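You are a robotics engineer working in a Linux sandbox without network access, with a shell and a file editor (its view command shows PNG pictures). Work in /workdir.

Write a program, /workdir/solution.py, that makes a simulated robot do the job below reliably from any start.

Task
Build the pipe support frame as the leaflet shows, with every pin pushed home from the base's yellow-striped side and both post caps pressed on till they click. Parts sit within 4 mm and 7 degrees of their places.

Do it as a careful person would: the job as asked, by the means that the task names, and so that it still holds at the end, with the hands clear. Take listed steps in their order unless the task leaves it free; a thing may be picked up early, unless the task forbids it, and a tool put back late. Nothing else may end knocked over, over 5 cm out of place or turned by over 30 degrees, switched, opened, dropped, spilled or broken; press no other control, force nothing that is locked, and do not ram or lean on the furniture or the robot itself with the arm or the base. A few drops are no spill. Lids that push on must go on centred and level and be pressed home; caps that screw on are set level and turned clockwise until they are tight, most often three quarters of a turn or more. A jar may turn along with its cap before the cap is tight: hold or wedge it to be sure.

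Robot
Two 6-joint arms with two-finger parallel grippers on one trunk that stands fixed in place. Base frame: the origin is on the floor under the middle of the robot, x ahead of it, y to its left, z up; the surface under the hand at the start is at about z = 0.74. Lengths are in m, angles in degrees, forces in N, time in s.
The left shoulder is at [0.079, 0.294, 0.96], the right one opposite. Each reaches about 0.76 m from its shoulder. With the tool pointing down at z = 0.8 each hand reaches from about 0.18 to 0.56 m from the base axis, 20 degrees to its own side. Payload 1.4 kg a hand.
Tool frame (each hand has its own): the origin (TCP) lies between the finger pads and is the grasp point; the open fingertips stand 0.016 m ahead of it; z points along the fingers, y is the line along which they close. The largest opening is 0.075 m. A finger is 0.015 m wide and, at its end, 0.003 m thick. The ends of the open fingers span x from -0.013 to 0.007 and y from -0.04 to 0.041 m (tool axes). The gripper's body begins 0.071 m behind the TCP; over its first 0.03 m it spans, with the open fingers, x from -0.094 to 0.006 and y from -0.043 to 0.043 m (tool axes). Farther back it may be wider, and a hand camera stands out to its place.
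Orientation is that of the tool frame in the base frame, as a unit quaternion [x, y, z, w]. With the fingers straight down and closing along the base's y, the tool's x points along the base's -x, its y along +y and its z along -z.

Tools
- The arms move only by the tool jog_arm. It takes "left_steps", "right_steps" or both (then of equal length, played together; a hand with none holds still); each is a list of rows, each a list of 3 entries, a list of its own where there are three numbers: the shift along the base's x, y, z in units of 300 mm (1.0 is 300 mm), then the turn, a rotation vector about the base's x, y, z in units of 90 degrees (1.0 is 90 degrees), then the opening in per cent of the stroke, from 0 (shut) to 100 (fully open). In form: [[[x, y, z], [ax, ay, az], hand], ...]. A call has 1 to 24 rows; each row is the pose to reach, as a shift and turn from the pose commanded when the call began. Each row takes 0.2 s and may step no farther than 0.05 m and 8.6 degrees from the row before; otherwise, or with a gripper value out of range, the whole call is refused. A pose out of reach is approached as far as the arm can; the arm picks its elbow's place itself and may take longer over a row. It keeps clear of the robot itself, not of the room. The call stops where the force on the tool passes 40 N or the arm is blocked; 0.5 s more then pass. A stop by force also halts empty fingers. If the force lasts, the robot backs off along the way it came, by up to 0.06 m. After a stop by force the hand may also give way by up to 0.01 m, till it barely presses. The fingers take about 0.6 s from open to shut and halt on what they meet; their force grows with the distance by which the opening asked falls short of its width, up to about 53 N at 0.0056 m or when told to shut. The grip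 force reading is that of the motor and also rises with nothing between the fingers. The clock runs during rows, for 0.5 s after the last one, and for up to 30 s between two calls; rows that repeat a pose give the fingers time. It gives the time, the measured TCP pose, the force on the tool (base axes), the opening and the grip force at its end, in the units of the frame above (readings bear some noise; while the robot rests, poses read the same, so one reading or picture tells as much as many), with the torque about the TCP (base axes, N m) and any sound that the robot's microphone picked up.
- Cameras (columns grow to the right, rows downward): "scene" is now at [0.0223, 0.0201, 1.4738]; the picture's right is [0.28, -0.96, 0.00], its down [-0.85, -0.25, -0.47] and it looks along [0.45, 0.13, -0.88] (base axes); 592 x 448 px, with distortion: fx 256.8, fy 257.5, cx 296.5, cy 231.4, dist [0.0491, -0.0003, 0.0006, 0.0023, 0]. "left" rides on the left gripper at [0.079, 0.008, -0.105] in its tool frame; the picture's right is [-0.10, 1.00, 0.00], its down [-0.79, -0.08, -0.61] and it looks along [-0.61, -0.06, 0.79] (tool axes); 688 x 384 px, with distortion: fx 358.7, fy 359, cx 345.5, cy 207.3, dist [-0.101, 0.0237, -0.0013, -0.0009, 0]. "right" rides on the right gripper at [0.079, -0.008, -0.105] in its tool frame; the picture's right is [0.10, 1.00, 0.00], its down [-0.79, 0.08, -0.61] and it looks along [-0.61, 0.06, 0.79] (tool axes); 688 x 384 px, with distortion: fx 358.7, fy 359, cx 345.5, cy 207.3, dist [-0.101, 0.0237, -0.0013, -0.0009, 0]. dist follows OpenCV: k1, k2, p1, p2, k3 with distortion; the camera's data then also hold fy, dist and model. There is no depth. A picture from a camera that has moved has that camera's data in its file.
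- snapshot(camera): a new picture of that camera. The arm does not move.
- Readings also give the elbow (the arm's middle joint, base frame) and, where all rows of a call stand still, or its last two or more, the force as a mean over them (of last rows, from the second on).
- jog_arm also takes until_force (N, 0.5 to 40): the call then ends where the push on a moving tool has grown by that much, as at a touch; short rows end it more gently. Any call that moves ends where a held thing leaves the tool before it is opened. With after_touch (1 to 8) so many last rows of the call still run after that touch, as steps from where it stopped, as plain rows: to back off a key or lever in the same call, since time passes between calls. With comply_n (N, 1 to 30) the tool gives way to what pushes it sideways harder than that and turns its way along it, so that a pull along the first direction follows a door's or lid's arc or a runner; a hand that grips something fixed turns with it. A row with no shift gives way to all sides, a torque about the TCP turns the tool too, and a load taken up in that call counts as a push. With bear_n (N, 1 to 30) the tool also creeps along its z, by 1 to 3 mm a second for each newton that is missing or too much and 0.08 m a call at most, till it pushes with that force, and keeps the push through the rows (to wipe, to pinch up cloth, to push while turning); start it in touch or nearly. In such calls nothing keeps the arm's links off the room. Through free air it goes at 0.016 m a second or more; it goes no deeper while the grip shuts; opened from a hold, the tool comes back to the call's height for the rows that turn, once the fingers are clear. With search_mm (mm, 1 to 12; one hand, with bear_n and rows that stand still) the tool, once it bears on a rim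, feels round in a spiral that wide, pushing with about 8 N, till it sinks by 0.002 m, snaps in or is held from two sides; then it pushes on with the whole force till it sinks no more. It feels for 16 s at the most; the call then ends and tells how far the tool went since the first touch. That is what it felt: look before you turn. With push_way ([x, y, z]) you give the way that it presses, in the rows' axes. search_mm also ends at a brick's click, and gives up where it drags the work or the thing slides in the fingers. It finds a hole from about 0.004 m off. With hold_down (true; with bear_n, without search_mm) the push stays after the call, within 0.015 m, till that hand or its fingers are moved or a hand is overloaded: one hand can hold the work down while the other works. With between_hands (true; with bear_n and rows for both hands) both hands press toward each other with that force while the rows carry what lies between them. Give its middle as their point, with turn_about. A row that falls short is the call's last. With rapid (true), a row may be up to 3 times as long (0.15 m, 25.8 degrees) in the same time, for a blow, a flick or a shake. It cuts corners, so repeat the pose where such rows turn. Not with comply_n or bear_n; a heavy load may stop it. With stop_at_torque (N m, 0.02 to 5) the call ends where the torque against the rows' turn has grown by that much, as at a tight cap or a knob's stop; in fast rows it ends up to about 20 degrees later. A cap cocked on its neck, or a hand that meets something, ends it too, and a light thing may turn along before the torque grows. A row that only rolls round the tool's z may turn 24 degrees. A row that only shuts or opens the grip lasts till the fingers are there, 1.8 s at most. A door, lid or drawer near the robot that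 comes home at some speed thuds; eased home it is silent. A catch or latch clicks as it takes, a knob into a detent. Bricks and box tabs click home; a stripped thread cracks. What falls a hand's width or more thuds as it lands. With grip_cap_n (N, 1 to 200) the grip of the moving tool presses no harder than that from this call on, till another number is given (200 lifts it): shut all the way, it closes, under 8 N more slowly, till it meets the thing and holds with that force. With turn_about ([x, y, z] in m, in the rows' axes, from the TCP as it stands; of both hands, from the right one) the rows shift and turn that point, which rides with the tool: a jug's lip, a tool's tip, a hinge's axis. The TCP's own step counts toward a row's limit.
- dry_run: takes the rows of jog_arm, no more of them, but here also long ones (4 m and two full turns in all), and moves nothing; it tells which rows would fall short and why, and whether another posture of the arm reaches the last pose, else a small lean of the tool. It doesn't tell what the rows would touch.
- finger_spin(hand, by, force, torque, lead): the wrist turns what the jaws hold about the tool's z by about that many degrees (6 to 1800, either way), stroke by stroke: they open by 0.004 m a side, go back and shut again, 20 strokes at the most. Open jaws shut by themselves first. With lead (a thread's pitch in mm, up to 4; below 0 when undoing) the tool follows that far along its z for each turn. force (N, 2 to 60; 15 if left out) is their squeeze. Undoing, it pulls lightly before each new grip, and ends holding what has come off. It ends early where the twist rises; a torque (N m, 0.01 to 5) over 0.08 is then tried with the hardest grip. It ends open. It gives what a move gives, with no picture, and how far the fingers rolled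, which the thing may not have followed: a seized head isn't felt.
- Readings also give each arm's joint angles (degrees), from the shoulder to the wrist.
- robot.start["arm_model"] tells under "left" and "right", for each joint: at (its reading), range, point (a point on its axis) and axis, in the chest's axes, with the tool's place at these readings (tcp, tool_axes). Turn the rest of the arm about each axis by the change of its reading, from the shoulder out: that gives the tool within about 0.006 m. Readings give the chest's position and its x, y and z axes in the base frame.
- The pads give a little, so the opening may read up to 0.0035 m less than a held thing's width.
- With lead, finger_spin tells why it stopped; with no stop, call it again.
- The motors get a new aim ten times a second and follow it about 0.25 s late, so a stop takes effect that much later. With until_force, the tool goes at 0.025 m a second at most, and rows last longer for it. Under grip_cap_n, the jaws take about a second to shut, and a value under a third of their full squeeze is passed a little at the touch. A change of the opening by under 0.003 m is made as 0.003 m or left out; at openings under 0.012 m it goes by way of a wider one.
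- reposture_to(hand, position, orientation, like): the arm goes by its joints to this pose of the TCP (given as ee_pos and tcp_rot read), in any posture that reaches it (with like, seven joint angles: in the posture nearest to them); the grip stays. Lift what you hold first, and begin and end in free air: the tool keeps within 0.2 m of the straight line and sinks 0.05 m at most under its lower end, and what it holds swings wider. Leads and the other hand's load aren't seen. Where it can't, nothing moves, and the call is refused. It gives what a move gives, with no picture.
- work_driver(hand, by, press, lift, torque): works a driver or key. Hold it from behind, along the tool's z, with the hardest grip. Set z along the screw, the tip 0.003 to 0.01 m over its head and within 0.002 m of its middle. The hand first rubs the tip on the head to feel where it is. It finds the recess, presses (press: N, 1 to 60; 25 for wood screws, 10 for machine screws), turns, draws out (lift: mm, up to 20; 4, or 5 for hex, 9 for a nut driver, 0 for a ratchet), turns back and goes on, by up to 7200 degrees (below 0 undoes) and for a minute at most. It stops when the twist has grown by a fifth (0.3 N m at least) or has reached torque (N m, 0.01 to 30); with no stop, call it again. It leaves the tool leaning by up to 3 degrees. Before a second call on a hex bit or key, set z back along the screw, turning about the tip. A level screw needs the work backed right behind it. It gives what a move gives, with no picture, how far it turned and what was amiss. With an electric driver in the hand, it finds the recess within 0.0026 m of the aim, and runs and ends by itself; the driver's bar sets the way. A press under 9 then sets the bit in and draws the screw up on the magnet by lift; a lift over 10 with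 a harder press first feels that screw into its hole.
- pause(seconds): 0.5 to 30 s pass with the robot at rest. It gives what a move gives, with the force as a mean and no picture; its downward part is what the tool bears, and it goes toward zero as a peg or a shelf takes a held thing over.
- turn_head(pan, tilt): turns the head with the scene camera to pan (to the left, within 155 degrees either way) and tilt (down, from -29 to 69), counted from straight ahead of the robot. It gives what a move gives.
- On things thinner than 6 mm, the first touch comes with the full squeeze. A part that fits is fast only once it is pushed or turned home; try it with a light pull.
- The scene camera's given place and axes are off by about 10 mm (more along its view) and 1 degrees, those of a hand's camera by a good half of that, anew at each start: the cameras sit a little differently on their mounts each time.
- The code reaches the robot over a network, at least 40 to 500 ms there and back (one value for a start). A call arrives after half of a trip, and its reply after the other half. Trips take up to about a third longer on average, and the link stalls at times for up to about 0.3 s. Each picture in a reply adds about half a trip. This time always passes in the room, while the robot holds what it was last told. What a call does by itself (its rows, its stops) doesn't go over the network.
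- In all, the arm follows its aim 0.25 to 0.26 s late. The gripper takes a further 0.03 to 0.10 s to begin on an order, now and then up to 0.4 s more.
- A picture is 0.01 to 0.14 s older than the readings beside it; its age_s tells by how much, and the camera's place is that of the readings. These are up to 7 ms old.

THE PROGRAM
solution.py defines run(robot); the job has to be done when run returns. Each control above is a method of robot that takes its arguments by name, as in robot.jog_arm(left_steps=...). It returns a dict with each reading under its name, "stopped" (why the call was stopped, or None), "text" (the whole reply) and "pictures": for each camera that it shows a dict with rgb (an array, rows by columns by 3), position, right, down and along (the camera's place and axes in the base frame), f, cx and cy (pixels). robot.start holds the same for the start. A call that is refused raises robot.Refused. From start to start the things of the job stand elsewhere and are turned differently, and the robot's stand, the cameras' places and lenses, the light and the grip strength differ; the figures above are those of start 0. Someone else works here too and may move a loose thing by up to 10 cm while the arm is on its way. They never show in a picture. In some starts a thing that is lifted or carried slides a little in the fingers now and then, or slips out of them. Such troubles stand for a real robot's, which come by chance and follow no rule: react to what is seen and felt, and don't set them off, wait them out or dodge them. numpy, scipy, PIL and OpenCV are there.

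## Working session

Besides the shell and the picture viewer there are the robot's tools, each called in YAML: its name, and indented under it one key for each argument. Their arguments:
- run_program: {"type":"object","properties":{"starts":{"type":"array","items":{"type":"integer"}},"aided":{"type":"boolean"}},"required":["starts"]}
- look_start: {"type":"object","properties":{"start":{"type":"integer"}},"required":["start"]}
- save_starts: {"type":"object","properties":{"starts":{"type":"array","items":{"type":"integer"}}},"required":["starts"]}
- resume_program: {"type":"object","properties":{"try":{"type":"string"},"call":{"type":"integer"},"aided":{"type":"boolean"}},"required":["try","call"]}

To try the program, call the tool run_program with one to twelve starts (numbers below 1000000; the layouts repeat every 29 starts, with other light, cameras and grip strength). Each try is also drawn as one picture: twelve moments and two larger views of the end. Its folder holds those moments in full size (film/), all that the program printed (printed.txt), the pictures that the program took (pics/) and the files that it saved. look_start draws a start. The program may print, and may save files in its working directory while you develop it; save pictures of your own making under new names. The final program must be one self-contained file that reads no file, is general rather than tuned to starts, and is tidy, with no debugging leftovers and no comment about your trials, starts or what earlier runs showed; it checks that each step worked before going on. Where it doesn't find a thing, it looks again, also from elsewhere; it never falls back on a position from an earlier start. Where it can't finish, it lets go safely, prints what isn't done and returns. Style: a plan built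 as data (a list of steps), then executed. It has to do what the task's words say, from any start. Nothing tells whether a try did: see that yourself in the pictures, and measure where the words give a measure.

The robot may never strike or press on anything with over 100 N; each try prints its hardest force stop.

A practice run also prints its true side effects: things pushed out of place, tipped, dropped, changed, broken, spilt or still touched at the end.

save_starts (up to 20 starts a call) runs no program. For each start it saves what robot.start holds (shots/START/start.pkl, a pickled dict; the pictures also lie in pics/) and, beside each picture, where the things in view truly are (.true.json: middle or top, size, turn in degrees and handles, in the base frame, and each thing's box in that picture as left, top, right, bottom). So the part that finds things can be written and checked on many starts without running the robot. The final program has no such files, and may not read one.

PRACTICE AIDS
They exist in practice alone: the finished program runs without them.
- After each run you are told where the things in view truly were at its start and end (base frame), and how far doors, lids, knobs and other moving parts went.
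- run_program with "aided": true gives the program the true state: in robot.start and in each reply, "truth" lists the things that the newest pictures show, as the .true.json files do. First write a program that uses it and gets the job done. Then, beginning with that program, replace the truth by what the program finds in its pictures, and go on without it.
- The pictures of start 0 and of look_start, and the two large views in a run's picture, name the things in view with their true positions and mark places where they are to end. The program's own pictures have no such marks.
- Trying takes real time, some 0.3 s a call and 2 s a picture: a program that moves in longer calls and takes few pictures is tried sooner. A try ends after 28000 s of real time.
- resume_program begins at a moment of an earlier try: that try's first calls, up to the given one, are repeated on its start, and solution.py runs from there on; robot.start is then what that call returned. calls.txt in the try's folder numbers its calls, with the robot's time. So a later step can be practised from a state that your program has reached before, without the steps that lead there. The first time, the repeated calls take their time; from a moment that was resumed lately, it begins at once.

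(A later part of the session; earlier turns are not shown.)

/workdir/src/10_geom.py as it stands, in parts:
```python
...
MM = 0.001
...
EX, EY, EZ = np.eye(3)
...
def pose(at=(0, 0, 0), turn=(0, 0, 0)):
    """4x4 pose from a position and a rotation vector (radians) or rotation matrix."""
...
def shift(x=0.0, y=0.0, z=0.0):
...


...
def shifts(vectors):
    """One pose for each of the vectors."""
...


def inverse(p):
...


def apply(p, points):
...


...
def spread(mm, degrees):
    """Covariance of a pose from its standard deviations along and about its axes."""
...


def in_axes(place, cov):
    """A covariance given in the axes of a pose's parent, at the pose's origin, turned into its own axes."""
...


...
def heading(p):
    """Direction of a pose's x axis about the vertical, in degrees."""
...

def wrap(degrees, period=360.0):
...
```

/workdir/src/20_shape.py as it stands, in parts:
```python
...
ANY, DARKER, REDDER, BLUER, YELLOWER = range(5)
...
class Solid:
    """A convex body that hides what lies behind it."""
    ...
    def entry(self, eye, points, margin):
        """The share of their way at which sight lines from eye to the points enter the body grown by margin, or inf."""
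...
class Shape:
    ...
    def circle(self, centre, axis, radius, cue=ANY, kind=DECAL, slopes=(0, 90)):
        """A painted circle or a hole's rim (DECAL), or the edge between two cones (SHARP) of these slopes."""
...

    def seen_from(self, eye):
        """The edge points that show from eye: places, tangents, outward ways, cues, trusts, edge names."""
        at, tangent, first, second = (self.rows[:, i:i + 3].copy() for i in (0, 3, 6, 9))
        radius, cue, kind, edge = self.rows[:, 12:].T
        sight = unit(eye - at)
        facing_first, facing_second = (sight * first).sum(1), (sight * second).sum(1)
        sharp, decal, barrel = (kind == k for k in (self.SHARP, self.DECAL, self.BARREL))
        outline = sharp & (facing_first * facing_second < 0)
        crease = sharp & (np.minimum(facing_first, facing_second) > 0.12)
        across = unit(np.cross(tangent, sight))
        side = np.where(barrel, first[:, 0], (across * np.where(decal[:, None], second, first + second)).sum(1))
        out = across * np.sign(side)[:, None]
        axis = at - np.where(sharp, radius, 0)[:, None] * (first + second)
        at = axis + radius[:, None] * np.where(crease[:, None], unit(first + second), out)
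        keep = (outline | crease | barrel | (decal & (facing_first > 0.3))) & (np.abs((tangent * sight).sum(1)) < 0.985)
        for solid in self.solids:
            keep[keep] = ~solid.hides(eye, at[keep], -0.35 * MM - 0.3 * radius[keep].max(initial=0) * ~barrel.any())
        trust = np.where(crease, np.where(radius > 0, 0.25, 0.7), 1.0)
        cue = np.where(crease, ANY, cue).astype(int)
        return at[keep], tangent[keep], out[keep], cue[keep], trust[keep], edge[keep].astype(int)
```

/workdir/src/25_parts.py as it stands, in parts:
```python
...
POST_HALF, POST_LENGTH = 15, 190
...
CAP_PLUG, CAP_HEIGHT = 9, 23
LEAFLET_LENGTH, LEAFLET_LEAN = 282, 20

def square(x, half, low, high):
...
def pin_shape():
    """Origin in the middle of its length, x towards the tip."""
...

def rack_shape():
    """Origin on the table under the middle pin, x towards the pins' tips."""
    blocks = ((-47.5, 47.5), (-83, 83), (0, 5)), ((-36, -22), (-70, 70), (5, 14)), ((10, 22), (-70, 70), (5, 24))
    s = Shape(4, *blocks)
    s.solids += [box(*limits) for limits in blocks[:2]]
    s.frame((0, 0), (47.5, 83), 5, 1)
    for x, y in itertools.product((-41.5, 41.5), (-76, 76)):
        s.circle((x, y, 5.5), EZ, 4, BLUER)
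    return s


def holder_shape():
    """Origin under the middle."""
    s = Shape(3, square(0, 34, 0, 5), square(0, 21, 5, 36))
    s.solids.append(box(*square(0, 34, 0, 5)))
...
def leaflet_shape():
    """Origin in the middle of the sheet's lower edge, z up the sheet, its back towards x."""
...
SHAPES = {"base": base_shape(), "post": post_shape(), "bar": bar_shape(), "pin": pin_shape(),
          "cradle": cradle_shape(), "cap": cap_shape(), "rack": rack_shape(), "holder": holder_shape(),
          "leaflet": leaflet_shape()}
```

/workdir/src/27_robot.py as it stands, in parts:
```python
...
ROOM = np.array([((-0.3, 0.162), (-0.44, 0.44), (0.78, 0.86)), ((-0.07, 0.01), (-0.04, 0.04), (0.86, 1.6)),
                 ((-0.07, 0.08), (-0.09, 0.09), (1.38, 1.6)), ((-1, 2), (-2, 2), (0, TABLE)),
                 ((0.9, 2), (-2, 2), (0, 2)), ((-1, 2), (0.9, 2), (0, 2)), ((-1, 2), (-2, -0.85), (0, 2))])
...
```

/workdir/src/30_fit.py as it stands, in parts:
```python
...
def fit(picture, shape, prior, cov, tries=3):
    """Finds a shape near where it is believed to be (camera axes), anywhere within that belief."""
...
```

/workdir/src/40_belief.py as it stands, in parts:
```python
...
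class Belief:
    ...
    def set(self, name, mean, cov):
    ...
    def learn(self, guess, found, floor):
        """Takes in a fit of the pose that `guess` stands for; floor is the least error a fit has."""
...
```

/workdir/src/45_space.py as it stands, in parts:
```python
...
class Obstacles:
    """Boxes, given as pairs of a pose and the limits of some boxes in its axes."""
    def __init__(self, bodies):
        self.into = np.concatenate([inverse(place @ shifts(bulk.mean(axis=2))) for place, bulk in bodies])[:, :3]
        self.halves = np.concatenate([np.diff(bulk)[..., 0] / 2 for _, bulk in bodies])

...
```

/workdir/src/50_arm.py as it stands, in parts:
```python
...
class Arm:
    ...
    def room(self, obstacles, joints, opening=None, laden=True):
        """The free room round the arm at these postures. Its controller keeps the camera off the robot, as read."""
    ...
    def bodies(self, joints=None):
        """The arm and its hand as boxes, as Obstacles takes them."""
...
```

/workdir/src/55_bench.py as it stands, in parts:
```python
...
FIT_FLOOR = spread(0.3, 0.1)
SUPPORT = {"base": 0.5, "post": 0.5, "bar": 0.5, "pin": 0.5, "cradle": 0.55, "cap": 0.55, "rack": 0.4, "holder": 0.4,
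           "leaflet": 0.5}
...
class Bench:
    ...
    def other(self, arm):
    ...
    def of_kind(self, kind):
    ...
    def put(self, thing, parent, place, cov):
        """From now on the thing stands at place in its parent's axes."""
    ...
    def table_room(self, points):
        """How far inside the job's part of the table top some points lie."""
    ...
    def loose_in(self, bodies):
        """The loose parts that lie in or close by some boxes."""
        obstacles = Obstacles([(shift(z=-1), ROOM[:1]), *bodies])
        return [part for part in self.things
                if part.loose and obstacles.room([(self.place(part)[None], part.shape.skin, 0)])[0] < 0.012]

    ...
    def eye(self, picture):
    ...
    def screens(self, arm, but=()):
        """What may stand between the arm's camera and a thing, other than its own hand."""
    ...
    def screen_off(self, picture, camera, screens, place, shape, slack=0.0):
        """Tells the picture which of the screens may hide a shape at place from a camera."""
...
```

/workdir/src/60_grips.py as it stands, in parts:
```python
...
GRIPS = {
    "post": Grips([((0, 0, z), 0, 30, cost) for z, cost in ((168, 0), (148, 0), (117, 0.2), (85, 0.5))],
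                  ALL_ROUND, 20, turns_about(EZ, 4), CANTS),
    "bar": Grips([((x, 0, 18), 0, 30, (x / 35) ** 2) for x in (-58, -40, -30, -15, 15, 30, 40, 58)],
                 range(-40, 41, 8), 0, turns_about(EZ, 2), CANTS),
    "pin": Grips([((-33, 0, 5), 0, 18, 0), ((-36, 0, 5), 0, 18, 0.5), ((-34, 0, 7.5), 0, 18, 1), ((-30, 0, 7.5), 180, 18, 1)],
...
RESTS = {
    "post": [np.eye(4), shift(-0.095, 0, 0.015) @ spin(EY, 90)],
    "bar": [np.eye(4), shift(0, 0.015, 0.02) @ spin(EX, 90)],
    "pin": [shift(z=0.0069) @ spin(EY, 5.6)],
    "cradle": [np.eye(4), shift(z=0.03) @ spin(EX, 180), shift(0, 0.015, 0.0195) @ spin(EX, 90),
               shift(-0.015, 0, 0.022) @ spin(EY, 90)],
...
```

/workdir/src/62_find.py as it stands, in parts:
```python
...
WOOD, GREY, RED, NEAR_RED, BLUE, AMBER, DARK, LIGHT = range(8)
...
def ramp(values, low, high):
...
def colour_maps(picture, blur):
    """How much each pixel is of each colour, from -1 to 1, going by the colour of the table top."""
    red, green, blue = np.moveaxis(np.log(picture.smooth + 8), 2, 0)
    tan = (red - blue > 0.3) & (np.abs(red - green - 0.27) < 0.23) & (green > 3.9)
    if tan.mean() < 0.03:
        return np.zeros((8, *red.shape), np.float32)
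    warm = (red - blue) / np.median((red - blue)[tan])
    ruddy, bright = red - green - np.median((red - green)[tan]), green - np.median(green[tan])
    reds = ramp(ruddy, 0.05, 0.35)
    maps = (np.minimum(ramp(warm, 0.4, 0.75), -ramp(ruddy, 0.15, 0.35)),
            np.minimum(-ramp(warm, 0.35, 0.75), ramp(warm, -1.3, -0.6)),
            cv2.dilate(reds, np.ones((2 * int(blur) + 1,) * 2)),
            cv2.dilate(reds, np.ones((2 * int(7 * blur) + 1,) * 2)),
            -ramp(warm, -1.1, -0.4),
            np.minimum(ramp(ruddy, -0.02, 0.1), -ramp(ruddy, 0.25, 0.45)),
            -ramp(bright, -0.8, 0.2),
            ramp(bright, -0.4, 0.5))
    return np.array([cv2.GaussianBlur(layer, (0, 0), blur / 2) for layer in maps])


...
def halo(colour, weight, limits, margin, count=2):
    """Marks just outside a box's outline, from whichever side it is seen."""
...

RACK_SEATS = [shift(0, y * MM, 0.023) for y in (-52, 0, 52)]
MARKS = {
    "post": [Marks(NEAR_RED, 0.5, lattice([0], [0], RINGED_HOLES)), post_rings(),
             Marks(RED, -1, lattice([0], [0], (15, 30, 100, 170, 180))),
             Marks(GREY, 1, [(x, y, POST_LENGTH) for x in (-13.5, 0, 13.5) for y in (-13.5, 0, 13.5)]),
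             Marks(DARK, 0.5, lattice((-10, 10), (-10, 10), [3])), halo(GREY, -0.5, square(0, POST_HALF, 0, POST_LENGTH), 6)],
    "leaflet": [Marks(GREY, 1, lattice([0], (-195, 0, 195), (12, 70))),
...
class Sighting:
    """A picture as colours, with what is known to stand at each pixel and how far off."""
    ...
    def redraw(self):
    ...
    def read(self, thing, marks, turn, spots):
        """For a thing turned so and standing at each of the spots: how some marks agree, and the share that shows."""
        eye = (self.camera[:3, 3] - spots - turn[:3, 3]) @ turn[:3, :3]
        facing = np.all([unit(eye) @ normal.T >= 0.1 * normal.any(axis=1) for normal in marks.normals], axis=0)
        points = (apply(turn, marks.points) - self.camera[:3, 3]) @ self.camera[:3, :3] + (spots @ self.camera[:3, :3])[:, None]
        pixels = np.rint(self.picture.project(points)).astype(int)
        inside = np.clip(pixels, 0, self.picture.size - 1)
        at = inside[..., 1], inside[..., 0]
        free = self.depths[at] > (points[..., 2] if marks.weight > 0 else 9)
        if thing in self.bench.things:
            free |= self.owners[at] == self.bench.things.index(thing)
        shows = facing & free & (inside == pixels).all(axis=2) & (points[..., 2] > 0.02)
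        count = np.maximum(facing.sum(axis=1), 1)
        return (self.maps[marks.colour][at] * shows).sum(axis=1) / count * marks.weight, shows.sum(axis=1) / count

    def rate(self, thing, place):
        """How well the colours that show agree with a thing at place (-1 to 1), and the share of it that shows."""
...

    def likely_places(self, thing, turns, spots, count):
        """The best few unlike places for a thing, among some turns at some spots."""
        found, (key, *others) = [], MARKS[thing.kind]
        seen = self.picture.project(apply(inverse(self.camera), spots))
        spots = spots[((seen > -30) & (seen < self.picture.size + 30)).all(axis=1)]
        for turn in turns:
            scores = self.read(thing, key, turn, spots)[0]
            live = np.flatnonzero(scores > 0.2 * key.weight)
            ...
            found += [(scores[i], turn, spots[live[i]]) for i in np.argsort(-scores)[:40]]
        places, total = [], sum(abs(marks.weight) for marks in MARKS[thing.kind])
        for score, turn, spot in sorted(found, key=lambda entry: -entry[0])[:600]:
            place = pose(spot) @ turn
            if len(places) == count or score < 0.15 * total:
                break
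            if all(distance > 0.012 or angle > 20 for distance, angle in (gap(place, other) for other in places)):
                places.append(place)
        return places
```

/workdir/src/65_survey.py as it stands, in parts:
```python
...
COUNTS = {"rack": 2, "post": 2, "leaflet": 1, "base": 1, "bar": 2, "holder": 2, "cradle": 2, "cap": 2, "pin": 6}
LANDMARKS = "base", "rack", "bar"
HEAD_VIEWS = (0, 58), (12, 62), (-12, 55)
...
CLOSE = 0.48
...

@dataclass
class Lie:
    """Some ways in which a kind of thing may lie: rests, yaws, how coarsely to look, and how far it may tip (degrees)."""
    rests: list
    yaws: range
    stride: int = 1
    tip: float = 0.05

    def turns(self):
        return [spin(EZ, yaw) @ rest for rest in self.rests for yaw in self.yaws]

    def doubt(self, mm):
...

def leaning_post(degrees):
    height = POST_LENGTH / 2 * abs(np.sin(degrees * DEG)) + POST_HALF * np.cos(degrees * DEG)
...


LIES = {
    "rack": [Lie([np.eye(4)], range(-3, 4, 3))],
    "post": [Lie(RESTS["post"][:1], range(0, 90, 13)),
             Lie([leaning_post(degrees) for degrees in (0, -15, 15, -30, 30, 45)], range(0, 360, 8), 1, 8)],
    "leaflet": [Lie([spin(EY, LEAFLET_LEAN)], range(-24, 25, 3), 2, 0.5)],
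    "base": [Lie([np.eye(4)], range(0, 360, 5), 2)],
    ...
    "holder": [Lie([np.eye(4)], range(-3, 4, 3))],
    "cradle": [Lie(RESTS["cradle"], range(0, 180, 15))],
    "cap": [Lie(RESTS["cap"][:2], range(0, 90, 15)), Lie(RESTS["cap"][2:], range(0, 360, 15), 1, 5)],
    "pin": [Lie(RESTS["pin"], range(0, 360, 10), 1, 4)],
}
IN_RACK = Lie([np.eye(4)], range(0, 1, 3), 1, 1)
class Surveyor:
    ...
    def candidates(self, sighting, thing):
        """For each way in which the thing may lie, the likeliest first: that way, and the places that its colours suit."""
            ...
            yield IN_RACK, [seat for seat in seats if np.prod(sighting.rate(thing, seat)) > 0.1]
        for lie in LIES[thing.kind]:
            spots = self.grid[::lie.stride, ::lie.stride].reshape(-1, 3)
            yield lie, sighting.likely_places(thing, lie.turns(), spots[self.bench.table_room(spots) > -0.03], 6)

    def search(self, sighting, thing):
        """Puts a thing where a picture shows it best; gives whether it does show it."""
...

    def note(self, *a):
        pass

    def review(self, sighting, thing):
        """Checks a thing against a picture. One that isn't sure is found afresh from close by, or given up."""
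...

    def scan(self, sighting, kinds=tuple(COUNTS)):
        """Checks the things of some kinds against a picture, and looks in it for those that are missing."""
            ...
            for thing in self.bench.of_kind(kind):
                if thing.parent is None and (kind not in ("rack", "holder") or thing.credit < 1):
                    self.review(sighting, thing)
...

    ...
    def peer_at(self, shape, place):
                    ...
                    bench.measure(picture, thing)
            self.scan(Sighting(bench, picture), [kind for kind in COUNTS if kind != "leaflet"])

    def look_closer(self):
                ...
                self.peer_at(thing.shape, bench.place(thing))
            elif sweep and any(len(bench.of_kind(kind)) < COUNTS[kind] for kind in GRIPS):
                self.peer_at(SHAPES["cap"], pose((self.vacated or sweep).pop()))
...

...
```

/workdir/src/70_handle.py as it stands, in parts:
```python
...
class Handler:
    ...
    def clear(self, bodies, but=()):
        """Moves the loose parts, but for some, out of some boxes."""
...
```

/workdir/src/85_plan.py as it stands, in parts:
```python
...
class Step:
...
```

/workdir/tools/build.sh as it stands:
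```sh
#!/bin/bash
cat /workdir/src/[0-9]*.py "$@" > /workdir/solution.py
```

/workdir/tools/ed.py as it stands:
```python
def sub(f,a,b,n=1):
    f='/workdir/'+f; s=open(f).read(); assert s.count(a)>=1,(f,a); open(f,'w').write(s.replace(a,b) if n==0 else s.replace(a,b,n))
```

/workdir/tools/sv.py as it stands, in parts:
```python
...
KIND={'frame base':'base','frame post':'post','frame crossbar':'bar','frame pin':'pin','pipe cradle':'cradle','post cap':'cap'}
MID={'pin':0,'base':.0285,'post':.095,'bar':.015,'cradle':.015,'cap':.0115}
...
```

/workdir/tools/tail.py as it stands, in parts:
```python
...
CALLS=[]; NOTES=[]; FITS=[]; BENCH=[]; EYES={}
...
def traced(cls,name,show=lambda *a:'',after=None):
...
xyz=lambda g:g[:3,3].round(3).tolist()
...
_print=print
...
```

View /workdir/view/a.png

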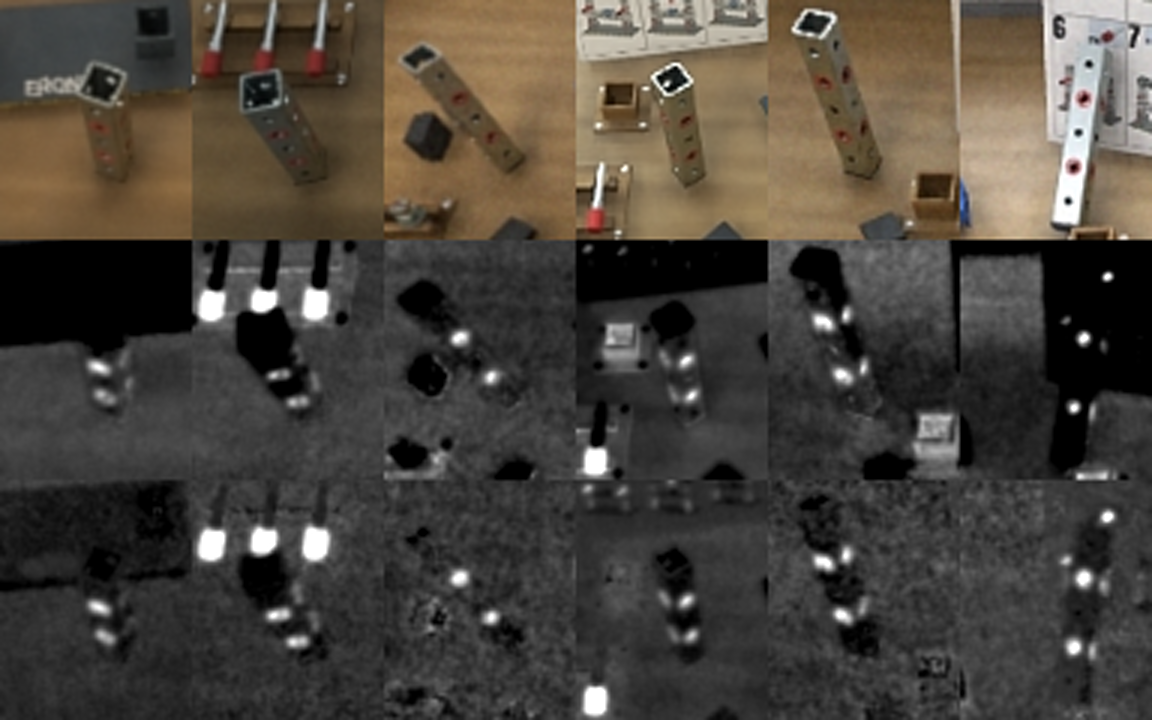

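```bash
cd /workdir; cat > /tmp/e.py <<'EOF'
from ed import sub
f='src/62_find.py'
sub(f,'''    ruddy, bright = red - green - np.median((red - green)[tan]), green - np.median(green[tan])
    reds = ramp(ruddy, 0.05, 0.35)
    maps = (np.minimum(ramp(warm, 0.4, 0.75), -ramp(ruddy, 0.15, 0.35)),
''','''    pink, bright = red - green - warm * np.median((red - green)[tan]), green - np.median(green[tan])
    reds = ramp(cv2.GaussianBlur(pink, (0, 0), 0.6), 0.03, 0.12)
    maps = (np.minimum(ramp(warm, 0.4, 0.75), -reds),
''')
sub(f,'np.minimum(ramp(ruddy, -0.02, 0.1), -ramp(ruddy, 0.25, 0.45))','np.minimum(ramp(warm, 0.95, 1.35), -reds)')
sub(f,'>= 0.1 * normal.any','>= 0.15 * normal.any')
sub(f,'''halo(GREY, -0.5, square(0, POST_HALF, 0, POST_LENGTH), 6)],''','''halo(WOOD, 0.5, square(0, POST_HALF, 0, POST_LENGTH), 6)],''')
sub('src/25_parts.py','= 282, 20','= 297, 20')
f='src/65_survey.py'
sub(f,'''    "cradle": [Lie(RESTS["cradle"], range(0, 180, 15))],
    "cap": [Lie(RESTS["cap"][:2], range(0, 90, 15)), Lie(RESTS["cap"][2:], range(0, 360, 15), 1, 5)],
''','''    "cradle": [Lie(RESTS["cradle"][:1], range(0, 180, 15)), Lie(RESTS["cradle"][1:], range(0, 360, 15))],
    "cap": [Lie(RESTS["cap"][:1], range(0, 90, 15)), Lie(RESTS["cap"][1:2], range(0, 90, 15)),
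            Lie(RESTS["cap"][2:], range(0, 360, 15), 1, 5)],
''')
s=open('/workdir/'+f).read()
a,b=s.index('    def search(self'),s.index('    def note(self')
s=s[:a]+'''    def appraise(self, sighting, thing, lie, place):
        """Fits a thing near a place that its colours suit; gives None if the picture doesn't bear it out."""
        bench, picture, camera = self.bench, sighting.picture, sighting.camera
        sight = place[:3, 3] - camera[:3, 3]
        cov = lie.doubt(3 * lie.stride) + block_diag(np.outer(sight, sight) / 80 ** 2, spread(0, (0.7, 0.7, 0))[3:, 3:])
        bench.screen_off(picture, camera, bench.screens(picture.arm, [thing]), place, thing.shape, 20)
        found = fit(picture, thing.shape, inverse(camera) @ place, in_axes(place, cov))
        score, share = sighting.rate(thing, camera @ found.place)
        self.note(thing, lie, place, found, score, share)
        close = bool(picture.arm) and np.linalg.norm(sight) < CLOSE
        if share > 0.4 and score > 0.3 and found.support > SUPPORT[thing.kind] * (1 if close else 0.8):
            return Find(found.worth + 0.5 * score + 0.3 * share, lie, place, found, close and share > 0.6)

    def search(self, sighting, thing):
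        """Puts a thing where a picture shows it best; gives whether it does show it."""
        best = None
        for lie, places in self.candidates(sighting, thing):
            finds = filter(None, (self.appraise(sighting, thing, lie, place) for place in places))
            find = max(finds, key=lambda find: find.worth, default=None)
            if find and (not best or find.worth > best.worth + 0.12):
                best = find
            if best and (best.worth > 1.3 or not best.sure):
                break
        if best:
            self.bench.put(thing, None, best.place, in_axes(best.place, best.lie.doubt(30)))
            guess = self.bench.eye(sighting.picture).inverse() @ self.bench.guess(thing)
            self.belief.learn(guess, best.found, FIT_FLOOR if best.sure else spread(2, 1.5))
            thing.credit = int(best.sure or thing.kind == "leaflet")
            sighting.redraw()
        return bool(best)

'''+s[b:]
s=s.replace('''def leaning_post''','''@dataclass
class Find:
    worth: float
    lie: Lie
    place: np.ndarray
    found: Fit
    sure: bool


def leaning_post''')
s=s.replace('''        for lie in LIES[thing.kind]:
            spots = self.grid[::lie.stride, ::lie.stride].reshape(-1, 3)
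            yield lie, sighting.likely_places(thing, lie.turns(), spots[self.bench.table_room(spots) > -0.03], 6)
''','''        others = [other for other in self.bench.things if other is not thing and other.kind in ("base", "bar", thing.kind)]
        obstacles = Obstacles([(shift(z=-1), ROOM[:1]), *self.bench.bodies(others)])
        for lie in LIES[thing.kind]:
            spots = self.grid[::lie.stride, ::lie.stride].reshape(-1, 3)
            places = sighting.likely_places(thing, lie.turns(), spots[self.bench.table_room(spots) > -0.03])
            core = (thing.shape.skin + thing.shape.skin.mean(axis=0)) / 2
            apart = (place for place in places if obstacles.room([(place[None], np.vstack([thing.shape.skin, core]), 0)])[0] > -3 * MM)
            yield lie, itertools.islice(apart, 6)
''')
open('/workdir/'+f,'w').write(s)
f='src/62_find.py'
s=open('/workdir/'+f).read()
s=s[:s.index('        places, total = [], sum')]+'''        places, total = [], sum(abs(marks.weight) for marks in MARKS[thing.kind])
        for score, turn, spot in sorted(found, key=lambda entry: -entry[0])[:1500]:
            place = pose(spot) @ turn
            if score > 0.15 * total and all(np.abs(apply(place - other, thing.shape.skin)).max() > 0.012 for other in places):
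                places.append(place)
                yield place
'''
s=s.replace('def likely_places(self, thing, turns, spots, count):\n        """The best few unlike places for a thing, among some turns at some spots."""','def likely_places(self, thing, turns, spots):\n        """Unlike places whose colours suit a thing, the best first, among some turns at some spots."""')
open('/workdir/'+f,'w').write(s)
EOF
tools/py /tmp/e.py; R=011_start29,012_start42,013_start30,013_start33,014_start29,014_start31; (tools/py tools/sv.py $R &  tools/py tools/sv.py 014_start36,014_start38,014_start40,014_start43,014_start39; wait)
```

```text
014_start36 21s ['post d16 y2 t0/0', 'pin d24 y2 t88/90', 'pin d25 y1 t88/90', 'pin d27 y1 t89/90', 'FALSE holder [0.58, -0.26]']
014_start38 16s ['post d8 y-9 t0/0']
014_start40 15s ['cradle d14 y-1 t0/0']
014_start43 17s []
014_start39 23s ['FALSE post [0.34, -0.39, 0.77]', 'cap d14 y0 t0/0', 'FALSE pin [0.61, 0.19, 0.75]', 'MISS post [0.63, 0.18, 0.8]', 'MISS pin [0.39, -0.37, 0.76]', 'MISS pin [0.39, -0.42, 0.76]']
011_start29 17s ['post d2 y8 t0/0', 'MISS pin [0.34, 0.43, 0.76]']
012_start42 13s ['post d9 y-9 t0/0']
013_start30 19s ['cap d2 y7 t0/0', 'pin d22 y2 t91/90', 'pin d23 y2 t90/90', 'pin d25 y1 t91/90', 'FALSE holder [0.51, -0.31]']
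013_start33 19s ['pin d19 y0 t90/90', 'pin d19 y0 t90/90', 'pin d19 y0 t90/90', 'holder:1', 'FALSE holder [0.52, -0.19]']
014_start29 18s ['post d2 y9 t0/0', 'pin d19 y0 t89/90', 'pin d19 y0 t88/90', 'pin d19 y1 t88/90', 'FALSE holder [0.47, -0.16]']
014_start31 15s ['post d14 y12 t0/0']
```

```bash
cd /workdir; cat > /tmp/e.py <<'EOF'
from ed import sub
f='src/65_survey.py'
sub(f,'LANDMARKS =','ORDER = "rack", "pin", "post", "leaflet", "base", "bar", "holder", "cradle", "cap", "pin"\nLANDMARKS =')
sub(f,'kinds=tuple(COUNTS)','kinds=ORDER')
sub(f,'[kind for kind in COUNTS if kind != "leaflet"]','[kind for kind in ORDER if kind != "leaflet"]')
sub(f,'''> 0.1]
''','''> 0.1]
            if len(self.bench.of_kind("post")) < COUNTS["post"]:
                return
''')
EOF
tools/py /tmp/e.py; (tools/py tools/sv.py 013_start33 rack holder > /tmp/o1 &  tools/py tools/sv.py 014_start39 post; wait; cat /tmp/o1)
```

```text
   post [0.364, -0.264, 0.74] 13 0 n449 sup 0.74 sur 4.7 col 0.85 share 0.97
   post [0.36, -0.268, 0.74] 78 0 n440 sup 0.75 sur 3.8 col 0.84 share 0.97
   post [0.368, -0.264, 0.74] 39 0 n449 sup 0.73 sur 15.2 col 0.85 share 0.97
   post [0.36, -0.276, 0.74] 65 0 n411 sup 0.77 sur 15.6 col 0.84 share 0.97
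   post [0.356, -0.28, 0.74] 39 0 n267 sup 0.45 sur 10.6 col 0.55 share 0.97
   post [0.376, -0.256, 0.74] 65 0 n336 sup 0.41 sur 19.8 col 0.18 share 1.00
   post [0.324, -0.388, 0.74] 26 0 n269 sup 0.29 sur 4.0 col 0.07 share 0.97
   post [0.316, -0.348, 0.74] 26 0 n267 sup 0.32 sur 6.9 col 0.14 share 0.91
   post [0.3, -0.314, 0.804] 116 105 n120 sup 0.47 sur 9.8 col -0.48 share 0.50
   post [0.379, 0.263, 0.751] -160 45 n294 sup 0.37 sur 12.1 col 0.09 share 0.84
   post [0.378, -0.339, 0.751] 144 45 n130 sup 0.54 sur 4.7 col -0.21 share 0.73
   post [0.368, -0.399, 0.751] 136 45 n336 sup 0.33 sur 28.5 col -0.29 share 0.89
   post [0.37, 0.231, 0.751] -144 45 n220 sup 0.65 sur 7.4 col -0.24 share 0.82
   post [0.547, 0.175, 0.753] -8 60 n228 sup 0.85 sur 17.7 col 0.79 share 0.92
014_start39 20s ['post d11 y32 t54/59', 'cap d14 y0 t0/0']
   rack [0.392, -0.26, 0.74] 0 0 n180 sup 0.37 sur 2.9 col 1.00 share 1.00
   rack [0.396, 0.34, 0.74] 0 0 n180 sup 0.43 sur 2.1 col 1.00 share 1.00
   rack [0.388, 0.34, 0.74] 3 0 n180 sup 0.43 sur 4.5 col 1.00 share 1.00
   rack [0.384, -0.26, 0.74] -3 0 n180 sup 0.36 sur 4.4 col 1.00 share 1.00
   rack [0.4, -0.264, 0.74] 3 0 n180 sup 0.36 sur 11.3 col 1.00 share 1.00
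   rack [0.38, -0.26, 0.74] 3 0 n180 sup 0.38 sur 7.7 col 1.00 share 1.00
   rack [0.392, -0.256, 0.74] -3 0 n180 sup 0.37 sur 5.2 col 1.00 share 1.00
   rack [0.388, -0.256, 0.74] 3 0 n180 sup 0.36 sur 2.8 col 1.00 share 1.00
   rack [0.38, -0.256, 0.74] -3 0 n180 sup 0.35 sur 6.2 col 1.00 share 1.00
   rack [0.376, -0.256, 0.74] 3 0 n180 sup 0.38 sur 12.6 col 1.00 share 1.00
   rack [0.392, 0.344, 0.74] 0 0 n66 sup 0.55 sur 0.3 col 1.00 share 0.75
   rack [0.4, -0.26, 0.74] 3 0 n180 sup 0.29 sur 4.6 col 0.82 share 1.00
   holder [0.524, -0.2, 0.74] -3 0 n131 sup 0.62 sur 12.3 col 0.62 share 0.67
   holder [0.512, -0.196, 0.74] -3 0 n125 sup 0.65 sur 12.9 col 0.61 share 0.67
   holder [0.5, -0.192, 0.74] 3 0 n147 sup 0.46 sur 1.6 col 0.60 share 0.81
   holder [0.488, -0.188, 0.74] -3 0 n166 sup 0.46 sur 0.9 col 0.43 share 0.81
   holder [0.536, -0.2, 0.74] -3 0 n127 sup 0.63 sur 29.4 col 0.62 share 0.67
013_start33 16s ['pin d18 y0 t90/90', 'pin d19 y0 t90/90', 'pin d19 y-0 t90/90', 'holder:1', 'FALSE holder [0.52, -0.19]']
```

```bash
cd /workdir; cat > /tmp/e.py <<'EOF'
from ed import sub
f='src/65_survey.py'
sub(f,'found = fit(picture, thing.shape, inverse(camera) @ place, in_axes(place, cov))','''shape = FULL_RACK if thing.kind == "rack" else thing.shape
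        found = fit(picture, shape, inverse(camera) @ place, in_axes(place, cov))''')
sub(f,'thing.kind == "leaflet")\n            sighting','thing.kind in ("rack", "leaflet"))\n            sighting')
sub(f,'''(kind not in ("rack", "holder") or thing.credit < 1)''','''(kind not in ("rack", "holder") or thing.credit < 1)''')
sub(f,'for kind in GRIPS):','for kind in (*GRIPS, "holder")):')
sub('src/62_find.py','RACK_SEATS = [shift(0, y * MM, 0.023) for y in (-52, 0, 52)]\n','')
sub('src/25_parts.py','LEAFLET_LENGTH,','RACK_SEATS = [shift(0, y * MM, 0.023) for y in (-52, 0, 52)]\nLEAFLET_LENGTH,')
sub('src/25_parts.py','def rack_shape():','def rack_shape(seats=()):')
sub('src/25_parts.py','''        s.circle((x, y, 5.5), EZ, 4, BLUER)
    return s


def holder''','''        s.circle((x, y, 5.5), EZ, 4, BLUER)
    for seat in seats:
        s.include(pin_shape(), seat[:3, 3])
    return s


def holder''')
sub('src/25_parts.py','leaflet_shape()}','leaflet_shape()}\nFULL_RACK = rack_shape(RACK_SEATS)')
sub('src/20_shape.py','    def seen_from(','''    def include(self, other, offset):
        self.solids += [Solid(solid.corners + offset) for solid in other.solids]
        self.rows = np.vstack([self.rows, other.rows + np.r_[offset, np.zeros(12), self.edge_count]])
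        self.edge_count += other.edge_count

    def seen_from(''')
EOF
tools/py /tmp/e.py; R=011_start29,012_start42,013_start30,013_start33,014_start29,014_start31; (tools/py tools/sv.py $R &  tools/py tools/sv.py 014_start36,014_start38,014_start40,014_start43,014_start39; wait)
```

```text
014_start36 18s []
a base isn't to be seen
014_start38 17s ['post d4 y-12 t0/0', 'FALSE post [0.29, -0.26, 0.8]', 'FALSE cap [0.41, -0.45, 0.76]', 'MISS base [0.35, 0.08, 0.77]', 'MISS post [0.43, 0.42, 0.84]', 'MISS pin [0.34, 0.38, 0.76]', 'MISS pin [0.34, 0.33, 0.76]', 'MISS pin [0.34, 0.28, 0.76]', 'MISS bar [0.23, 0.31, 0.76]', 'MISS cradle [0.49, 0.43, 0.76]', 'MISS cap [0.54, 0.25, 0.75]', 'holder:1']
014_start40 16s []
014_start43 14s []
014_start39 21s ['post d7 y21 t54/59']
011_start29 18s ['post d0 y10 t0/0', 'FALSE bar [0.6, 0.14, 0.76]', 'MISS pin [0.34, 0.43, 0.76]', 'MISS bar [0.19, -0.17, 0.76]']
012_start42 14s []
013_start30 18s ['bar d12 y-1 t0/0']
013_start33 15s ['holder:1']
014_start29 17s ['FALSE bar [0.6, 0.15, 0.76]', 'MISS pin [0.34, 0.38, 0.76]', 'MISS pin [0.34, -0.22, 0.76]', 'MISS bar [0.19, -0.17, 0.76]']
a base isn't to be seen
014_start31 14s ['post d7 y13 t0/0', 'MISS base [0.4, -0.06, 0.77]', 'MISS post [0.26, 0.18, 0.84]', 'MISS pin [0.39, 0.28, 0.76]', 'MISS pin [0.39, 0.23, 0.76]', 'MISS pin [0.39, 0.18, 0.76]', 'MISS bar [0.43, 0.08, 0.76]', 'MISS cradle [0.5, 0.42, 0.76]', 'MISS cradle [0.68, -0.27, 0.76]', 'MISS cap [0.58, 0.27, 0.75]', 'holder:1']
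```

```bash
cd /workdir; cat > /tmp/e.py <<'EOF'
from ed import sub
f='src/65_survey.py'
sub(f,'''            core = (thing.shape.skin + thing.shape.skin.mean(axis=0)) / 2
            apart = (place for place in places if obstacles.room([(place[None], np.vstack([thing.shape.skin, core]), 0)])[0] > -3 * MM)
''','''            apart = (place for place in places if obstacles.room([(place[None], thing.shape.skin, 0)])[0] > -2 * MM)
''')
sub(f,'''        obstacles = Obstacles([(shift(z=-1), ROOM[:1]), *self.bench.bodies(others)])
''','''        obstacles = Obstacles([(shift(z=-2.5 * MM) @ place, bulk) for place, bulk in self.bench.bodies(others)])
''')
sub('src/45_space.py','''        self.into = np.concatenate([inverse(place @ shifts(bulk.mean(axis=2))) for place, bulk in bodies])[:, :3]
''','''        bodies = [(np.eye(4), np.zeros((0, 3, 2))), *bodies]
        self.into = np.concatenate([inverse(place @ shifts(bulk.mean(axis=2))) for place, bulk in bodies])[:, :3]
''')
sub('src/55_bench.py','Obstacles([(shift(z=-1), ROOM[:1]), *bodies])','Obstacles(bodies)')
sub('src/62_find.py','(points[..., 2] if marks.weight > 0 else 9)','(points[..., 2] if marks.colour in (RED, NEAR_RED, BLUE) else 9)')
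EOF
tools/py /tmp/e.py; R=011_start29,012_start42,013_start30,013_start33,014_start29,014_start31; (tools/py tools/sv.py $R &  tools/py tools/sv.py 014_start36,014_start38,014_start40,014_start43,014_start39; wait)
```

```text
014_start36 14s []
014_start38 14s ['post d2 y-10 t0/0']
014_start40 13s []
014_start43 12s []
014_start39 20s ['FALSE post [0.34, 0.18, 0.8]', 'FALSE pin [0.61, 0.19, 0.75]', 'MISS post [0.63, 0.18, 0.8]', 'MISS pin [0.39, 0.18, 0.76]']
011_start29 18s ['post d3 y8 t0/0', 'bar d5 y-0 t90/0', 'MISS pin [0.34, 0.43, 0.76]', 'MISS pin [0.34, 0.33, 0.76]']
012_start42 11s []
013_start30 14s ['bar d12 y-1 t0/0']
013_start33 12s ['holder:1']
014_start29 16s ['bar d5 y-0 t90/0']
014_start31 13s ['post d14 y12 t0/0']
```

```bash
cd /workdir; cat > /tmp/e.py <<'EOF'
from ed import sub
f='src/65_survey.py'
sub(f,'''        if share > 0.4 and score > 0.3 and found.support > SUPPORT[thing.kind] * (1 if close else 0.8):
''','''        needed = SUPPORT[thing.kind] * (1 if close else 0 if lie is IN_RACK else 0.8)
        if share > 0.4 and score > 0.3 and found.support >= needed:
''')
sub(f,'''find.worth > best.worth + 0.12):''','''find.worth > best.worth + (0.12 if find.sure else 0.25)):''')
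sub(f,'''            if best and (best.worth > 1.3 or not best.sure):''','''            if best and (best.worth > 1.3 or lie is IN_RACK):''')
sub(f,'''        self.note(thing, lie, place, found, score, share)
''','')
sub(f,'''    def note(self, *a):
        pass

''','')
EOF
tools/py /tmp/e.py
cat > tools/svlog.py <<'EOF'
# dev: trace of the survey; report against the truth when aided
_rate=Sighting.rate; RATED=[0,0]
def rate(self,thing,place):
    r=_rate(self,thing,place); RATED[:]=r; return r
Sighting.rate=rate
_fit=fit; LASTFIT=[None]
def fit(*a,**k):
    LASTFIT[0]=_fit(*a,**k); return LASTFIT[0]
_appraise=Surveyor.appraise; TRIED=[]
def appraise(self,s,thing,lie,place):
    r=_appraise(self,s,thing,lie,place); f=LASTFIT[0]
    TRIED.append((f.worth+.5*RATED[0]+.3*RATED[1],f'{xyz(place)} y{heading(place):.0f} t{np.degrees(np.arccos(place[2,2].clip(-1,1))):.0f} n{f.points} sup {f.support:.2f} sur {f.surprise:.0f} col {RATED[0]:.2f} sh {RATED[1]:.2f} {"ok" if r else "no"}'))
    return r
Surveyor.appraise=appraise
_search=Surveyor.search
def search(self,s,thing):
    TRIED.clear(); old=thing in self.bench.things; r=_search(self,s,thing)
    if r or old or TRIED: note('  search',s.picture.call+1,thing.kind,'old' if old else 'new','FOUND c%d'%thing.credit if r else 'none',' | '.join(t for _,t in sorted(TRIED,reverse=True)[:2]))
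    return r
Surveyor.search=search
_review=Surveyor.review
def review(self,s,thing):
    c=thing.credit; P=self.bench.place(thing); _review(self,s,thing)
    if thing.credit<c: note('  review',thing.kind,xyz(P),c,'->',thing.credit,np.round(_rate(s,thing,P),2))
Surveyor.review=review
traced(Surveyor,'peer_at',lambda s,sh,p:f'{[k for k,v in SHAPES.items() if v is sh][0]} {xyz(p)}')
def report(bench):
    T=[]
    for n,k,r in CALLS[::-1]:
        for t in r.get('truth',[]):
            if t['name'] in KIND and not any(u['name']==t['name'] and np.linalg.norm(np.subtract(u['centre'],t['centre']))<.015 for u in T): T.append(t)
    if not T: return
    out=[]; used=set(); mid=lambda th:apply(bench.place(th),EZ*MID[th.kind])
    off=np.median([min((t['centre']-mid(th) for t in T if KIND[t['name']]==th.kind),key=np.linalg.norm,default=np.zeros(3)) for th in bench.things if th.kind in MID],axis=0)
    for th in bench.things:
        if th.kind in MID:
            P=bench.place(th); c=mid(th)+off; d,i=min([(np.linalg.norm(t['centre']-c),i) for i,t in enumerate(T) if KIND[t['name']]==th.kind],default=(9,0))
            if d>.03: out.append(f'FALSE {th.kind} {c.round(2).tolist()}'); continue
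            used.add(i); per={'base':360,'post':90,'bar':180,'cradle':180,'cap':90,'pin':360}[th.kind]
            dy=wrap(heading(P)-90*(th.kind=='pin')-T[i]['yaw'],per); tilt=np.degrees(np.arccos(P[2,0 if th.kind=='pin' else 2].clip(-1,1)))
            if d>.006 or abs(dy)>4 or abs(tilt-T[i]['tilt'])>4: out.append(f'{th.kind} d{d/MM:.0f} y{dy:.0f} t{tilt:.0f}/{T[i]["tilt"]}')
    out+=[f'MISS {KIND[t["name"]]} {np.round(t["centre"],2).tolist()}' for i,t in enumerate(T) if i not in used]
    out+=[f'{k}:{len(bench.of_kind(k))}' for k in COUNTS if len(bench.of_kind(k))!=COUNTS[k]]+[f'unsure {t.kind}' for t in bench.things if t.credit<1]
    R=[bench.place(t)[:2,3] for t in bench.of_kind('rack')]
    out+=[f'FALSE holder {xyz(bench.place(h))}' for h in bench.of_kind('holder') if min(np.linalg.norm(np.abs(bench.place(h)[:2,3]-r)-[.13,.066]) for r in R)>.006]
    _print('survey',(off/MM).round(0),sum(n=='snapshot' for n,_,_ in CALLS),'pics','; '.join(out)); note('survey',out)
EOF
cat > tools/svonly.py <<'EOF'
_plan=make_plan
def make_plan(b,s): return _plan(b,s)[:3]+[Step('report',lambda:report(b.bench)),Step('park',b.let_go)]
EOF
tools/build.sh tools/tail.py tools/svlog.py tools/svonly.py; tools/py -c "import solution"
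```

```text
(no output)
```

run_program:
  starts: [58,68,73]
  aided: true

```text
start 58: the program ran to its end; ended at 187 s after 59 calls; force stops 0; side effects: none; picture: runs/015_start58/film.png
truly, at the start (base frame, m): frame base middle [0.394, 0.111, 0.768], turned -85.0 degrees; frame post middle [0.61, 0.326, 0.835], turned -10.0 degrees; frame pin middle [0.338, 0.432, 0.763], turned -90.0 degrees; frame pin middle [0.338, 0.38, 0.763], turned -90.0 degrees; frame pin middle [0.338, 0.328, 0.763], turned -90.0 degrees; frame crossbar middle [0.22, 0.391, 0.755], turned -92.0 degrees; pipe cradle middle [0.5, 0.008, 0.755], turned -98.0 degrees; frame post middle [0.277, 0.049, 0.835], turned -22.0 degrees; frame pin middle [0.338, -0.168, 0.763], turned -90.0 degrees; frame pin middle [0.338, -0.22, 0.763], turned -90.0 degrees; frame pin middle [0.338, -0.272, 0.763], turned -90.0 degrees; frame crossbar middle [0.192, -0.169, 0.755], turned -87.0 degrees; pipe cradle middle [0.494, -0.285, 0.755], turned 135.0 degrees; post cap middle [0.512, 0.415, 0.751], turned 144.0 degrees; post cap middle [0.291, -0.071, 0.751], turned 92.0 degrees; leaflet middle [0.689, 0.051, 0.873], turned -99.0 degrees
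truly, at the end (base frame, m): frame base middle [0.394, 0.111, 0.768], turned -85.0 degrees; frame post middle [0.61, 0.326, 0.835], turned -10.0 degrees; frame pin middle [0.338, 0.432, 0.763], turned -90.0 degrees; frame pin middle [0.338, 0.38, 0.763], turned -90.0 degrees; frame pin middle [0.338, 0.328, 0.763], turned -90.0 degrees; frame crossbar middle [0.22, 0.391, 0.755], turned -92.0 degrees; pipe cradle middle [0.5, 0.008, 0.755], turned -98.0 degrees; frame post middle [0.277, 0.049, 0.835], turned -22.0 degrees; frame pin middle [0.338, -0.168, 0.763], turned -90.0 degrees; frame pin middle [0.338, -0.22, 0.763], turned -90.0 degrees; frame pin middle [0.338, -0.272, 0.763], turned -90.0 degrees; frame crossbar middle [0.192, -0.169, 0.755], turned -87.0 degrees; pipe cradle middle [0.494, -0.285, 0.755], turned 135.0 degrees; post cap middle [0.512, 0.415, 0.751], turned 144.0 degrees; post cap middle [0.291, -0.071, 0.751], turned 92.0 degrees; lock bolt middle [0.262, 0.644, 0.772], turned -90.0 degrees
survey [-9.  3. -0.] 21 pics 
[59] The frame is built.
cpu 56 calls 59

start 68: the program ran to its end; ended at 248 s after 89 calls; force stops 0; side effects: none; picture: runs/015_start68/film.png
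truly, at the start (base frame, m): frame base middle [0.389, -0.067, 0.768], turned 31.0 degrees; frame post middle [0.634, 0.18, 0.799], turned -11.0 degrees; frame pin middle [0.388, 0.282, 0.763], turned -90.0 degrees; frame pin middle [0.388, 0.23, 0.763], turned -90.0 degrees; frame pin middle [0.388, 0.178, 0.763], turned -90.0 degrees; frame crossbar middle [0.277, 0.231, 0.755], turned -94.0 degrees; pipe cradle middle [0.586, 0.326, 0.755], turned 13.0 degrees; frame post middle [0.363, -0.248, 0.835], turned -86.0 degrees; frame pin middle [0.388, -0.318, 0.763], turned -90.0 degrees; frame pin middle [0.388, -0.37, 0.763], turned -90.0 degrees; frame pin middle [0.388, -0.422, 0.763], turned -90.0 degrees; frame crossbar middle [0.238, -0.377, 0.755], turned -87.0 degrees; pipe cradle middle [0.352, -0.482, 0.755], turned -135.0 degrees; post cap middle [0.588, 0.42, 0.751], turned -31.0 degrees; lock bolt middle [0.312, 0.494, 0.772], turned -90.0 degrees; lock bolt middle [0.378, 0.494, 0.772], turned -90.0 degrees
truly, at the end (base frame, m): frame base middle [0.389, -0.067, 0.768], turned 31.0 degrees; frame post middle [0.634, 0.18, 0.799], turned -11.0 degrees; frame pin middle [0.388, 0.282, 0.763], turned -90.0 degrees; frame pin middle [0.388, 0.23, 0.763], turned -90.0 degrees; frame pin middle [0.388, 0.178, 0.763], turned -90.0 degrees; frame crossbar middle [0.277, 0.231, 0.755], turned -94.0 degrees; pipe cradle middle [0.586, 0.326, 0.755], turned 13.0 degrees; frame post middle [0.363, -0.248, 0.835], turned -86.0 degrees; frame pin middle [0.388, -0.318, 0.763], turned -90.0 degrees; frame pin middle [0.388, -0.37, 0.763], turned -90.0 degrees; frame pin middle [0.388, -0.422, 0.763], turned -90.0 degrees; frame crossbar middle [0.238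, -0.377, 0.755], turned -87.0 degrees; pipe cradle middle [0.352, -0.482, 0.755], turned -135.0 degrees; post cap middle [0.588, 0.42, 0.751], turned -31.0 degrees; post cap middle [0.625, -0.465, 0.751], turned -134.0 degrees; lock bolt middle [0.312, 0.494, 0.772], turned -90.0 degrees
survey [-2.  2. -0.] 26 pics 
[89] The frame is built.
cpu 95 calls 89

start 73: the program ran to its end; ended at 261 s after 72 calls; force stops 0; side effects: none; picture: runs/015_start73/film.png
truly, at the start (base frame, m): frame base middle [0.379, -0.108, 0.768], turned -92.0 degrees; frame post middle [0.379, 0.313, 0.761], turned 61.0 degrees; frame pin middle [0.306, 0.282, 0.758], turned -93.0 degrees; frame pin middle [0.338, 0.23, 0.763], turned -90.0 degrees; frame pin middle [0.338, 0.178, 0.763], turned -90.0 degrees; frame crossbar middle [0.213, 0.248, 0.755], turned -79.0 degrees; pipe cradle middle [0.627, 0.232, 0.755], turned 138.0 degrees; frame post middle [0.631, -0.363, 0.835], turned 179.0 degrees; frame pin middle [0.338, -0.318, 0.763], turned -90.0 degrees; frame pin middle [0.338, -0.37, 0.763], turned -90.0 degrees; frame pin middle [0.338, -0.422, 0.763], turned -90.0 degrees; frame crossbar middle [0.229, -0.254, 0.755], turned -88.0 degrees; pipe cradle middle [0.234, -0.494, 0.755], turned -105.0 degrees; post cap middle [0.587, 0.358, 0.751], turned -99.0 degrees; post cap middle [0.481, -0.48, 0.751], turned 150.0 degrees; leaflet middle [0.672, -0.07, 0.873], turned -89.0 degrees
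truly, at the end (base frame, m): frame base middle [0.379, -0.108, 0.768], turned -92.0 degrees; frame post middle [0.379, 0.313, 0.761], turned 61.0 degrees; frame pin middle [0.306, 0.282, 0.758], turned -93.0 degrees; frame pin middle [0.338, 0.23, 0.763], turned -90.0 degrees; frame pin middle [0.338, 0.178, 0.763], turned -90.0 degrees; frame crossbar middle [0.213, 0.248, 0.755], turned -79.0 degrees; pipe cradle middle [0.627, 0.232, 0.755], turned 138.0 degrees; frame post middle [0.631, -0.363, 0.835], turned 179.0 degrees; frame pin middle [0.338, -0.318, 0.763], turned -90.0 degrees; frame pin middle [0.338, -0.37, 0.763], turned -90.0 degrees; frame pin middle [0.338, -0.422, 0.763], turned -90.0 degrees; frame crossbar middle [0.229, -0.254, 0.755], turned -88.0 degrees; pipe cradle middle [0.234, -0.494, 0.755], turned -105.0 degrees; post cap middle [0.587, 0.358, 0.751], turned -99.0 degrees; post cap middle [0.481, -0.48, 0.751], turned 150.0 degrees; lock bolt middle [0.262, 0.494, 0.772], turned -90.0 degrees
survey [ 3.  1. -1.] 26 pics post d4 y-44 t89/90; pin d16 y-2 t87/75
[72] The frame is built.
cpu 95 calls 72
```

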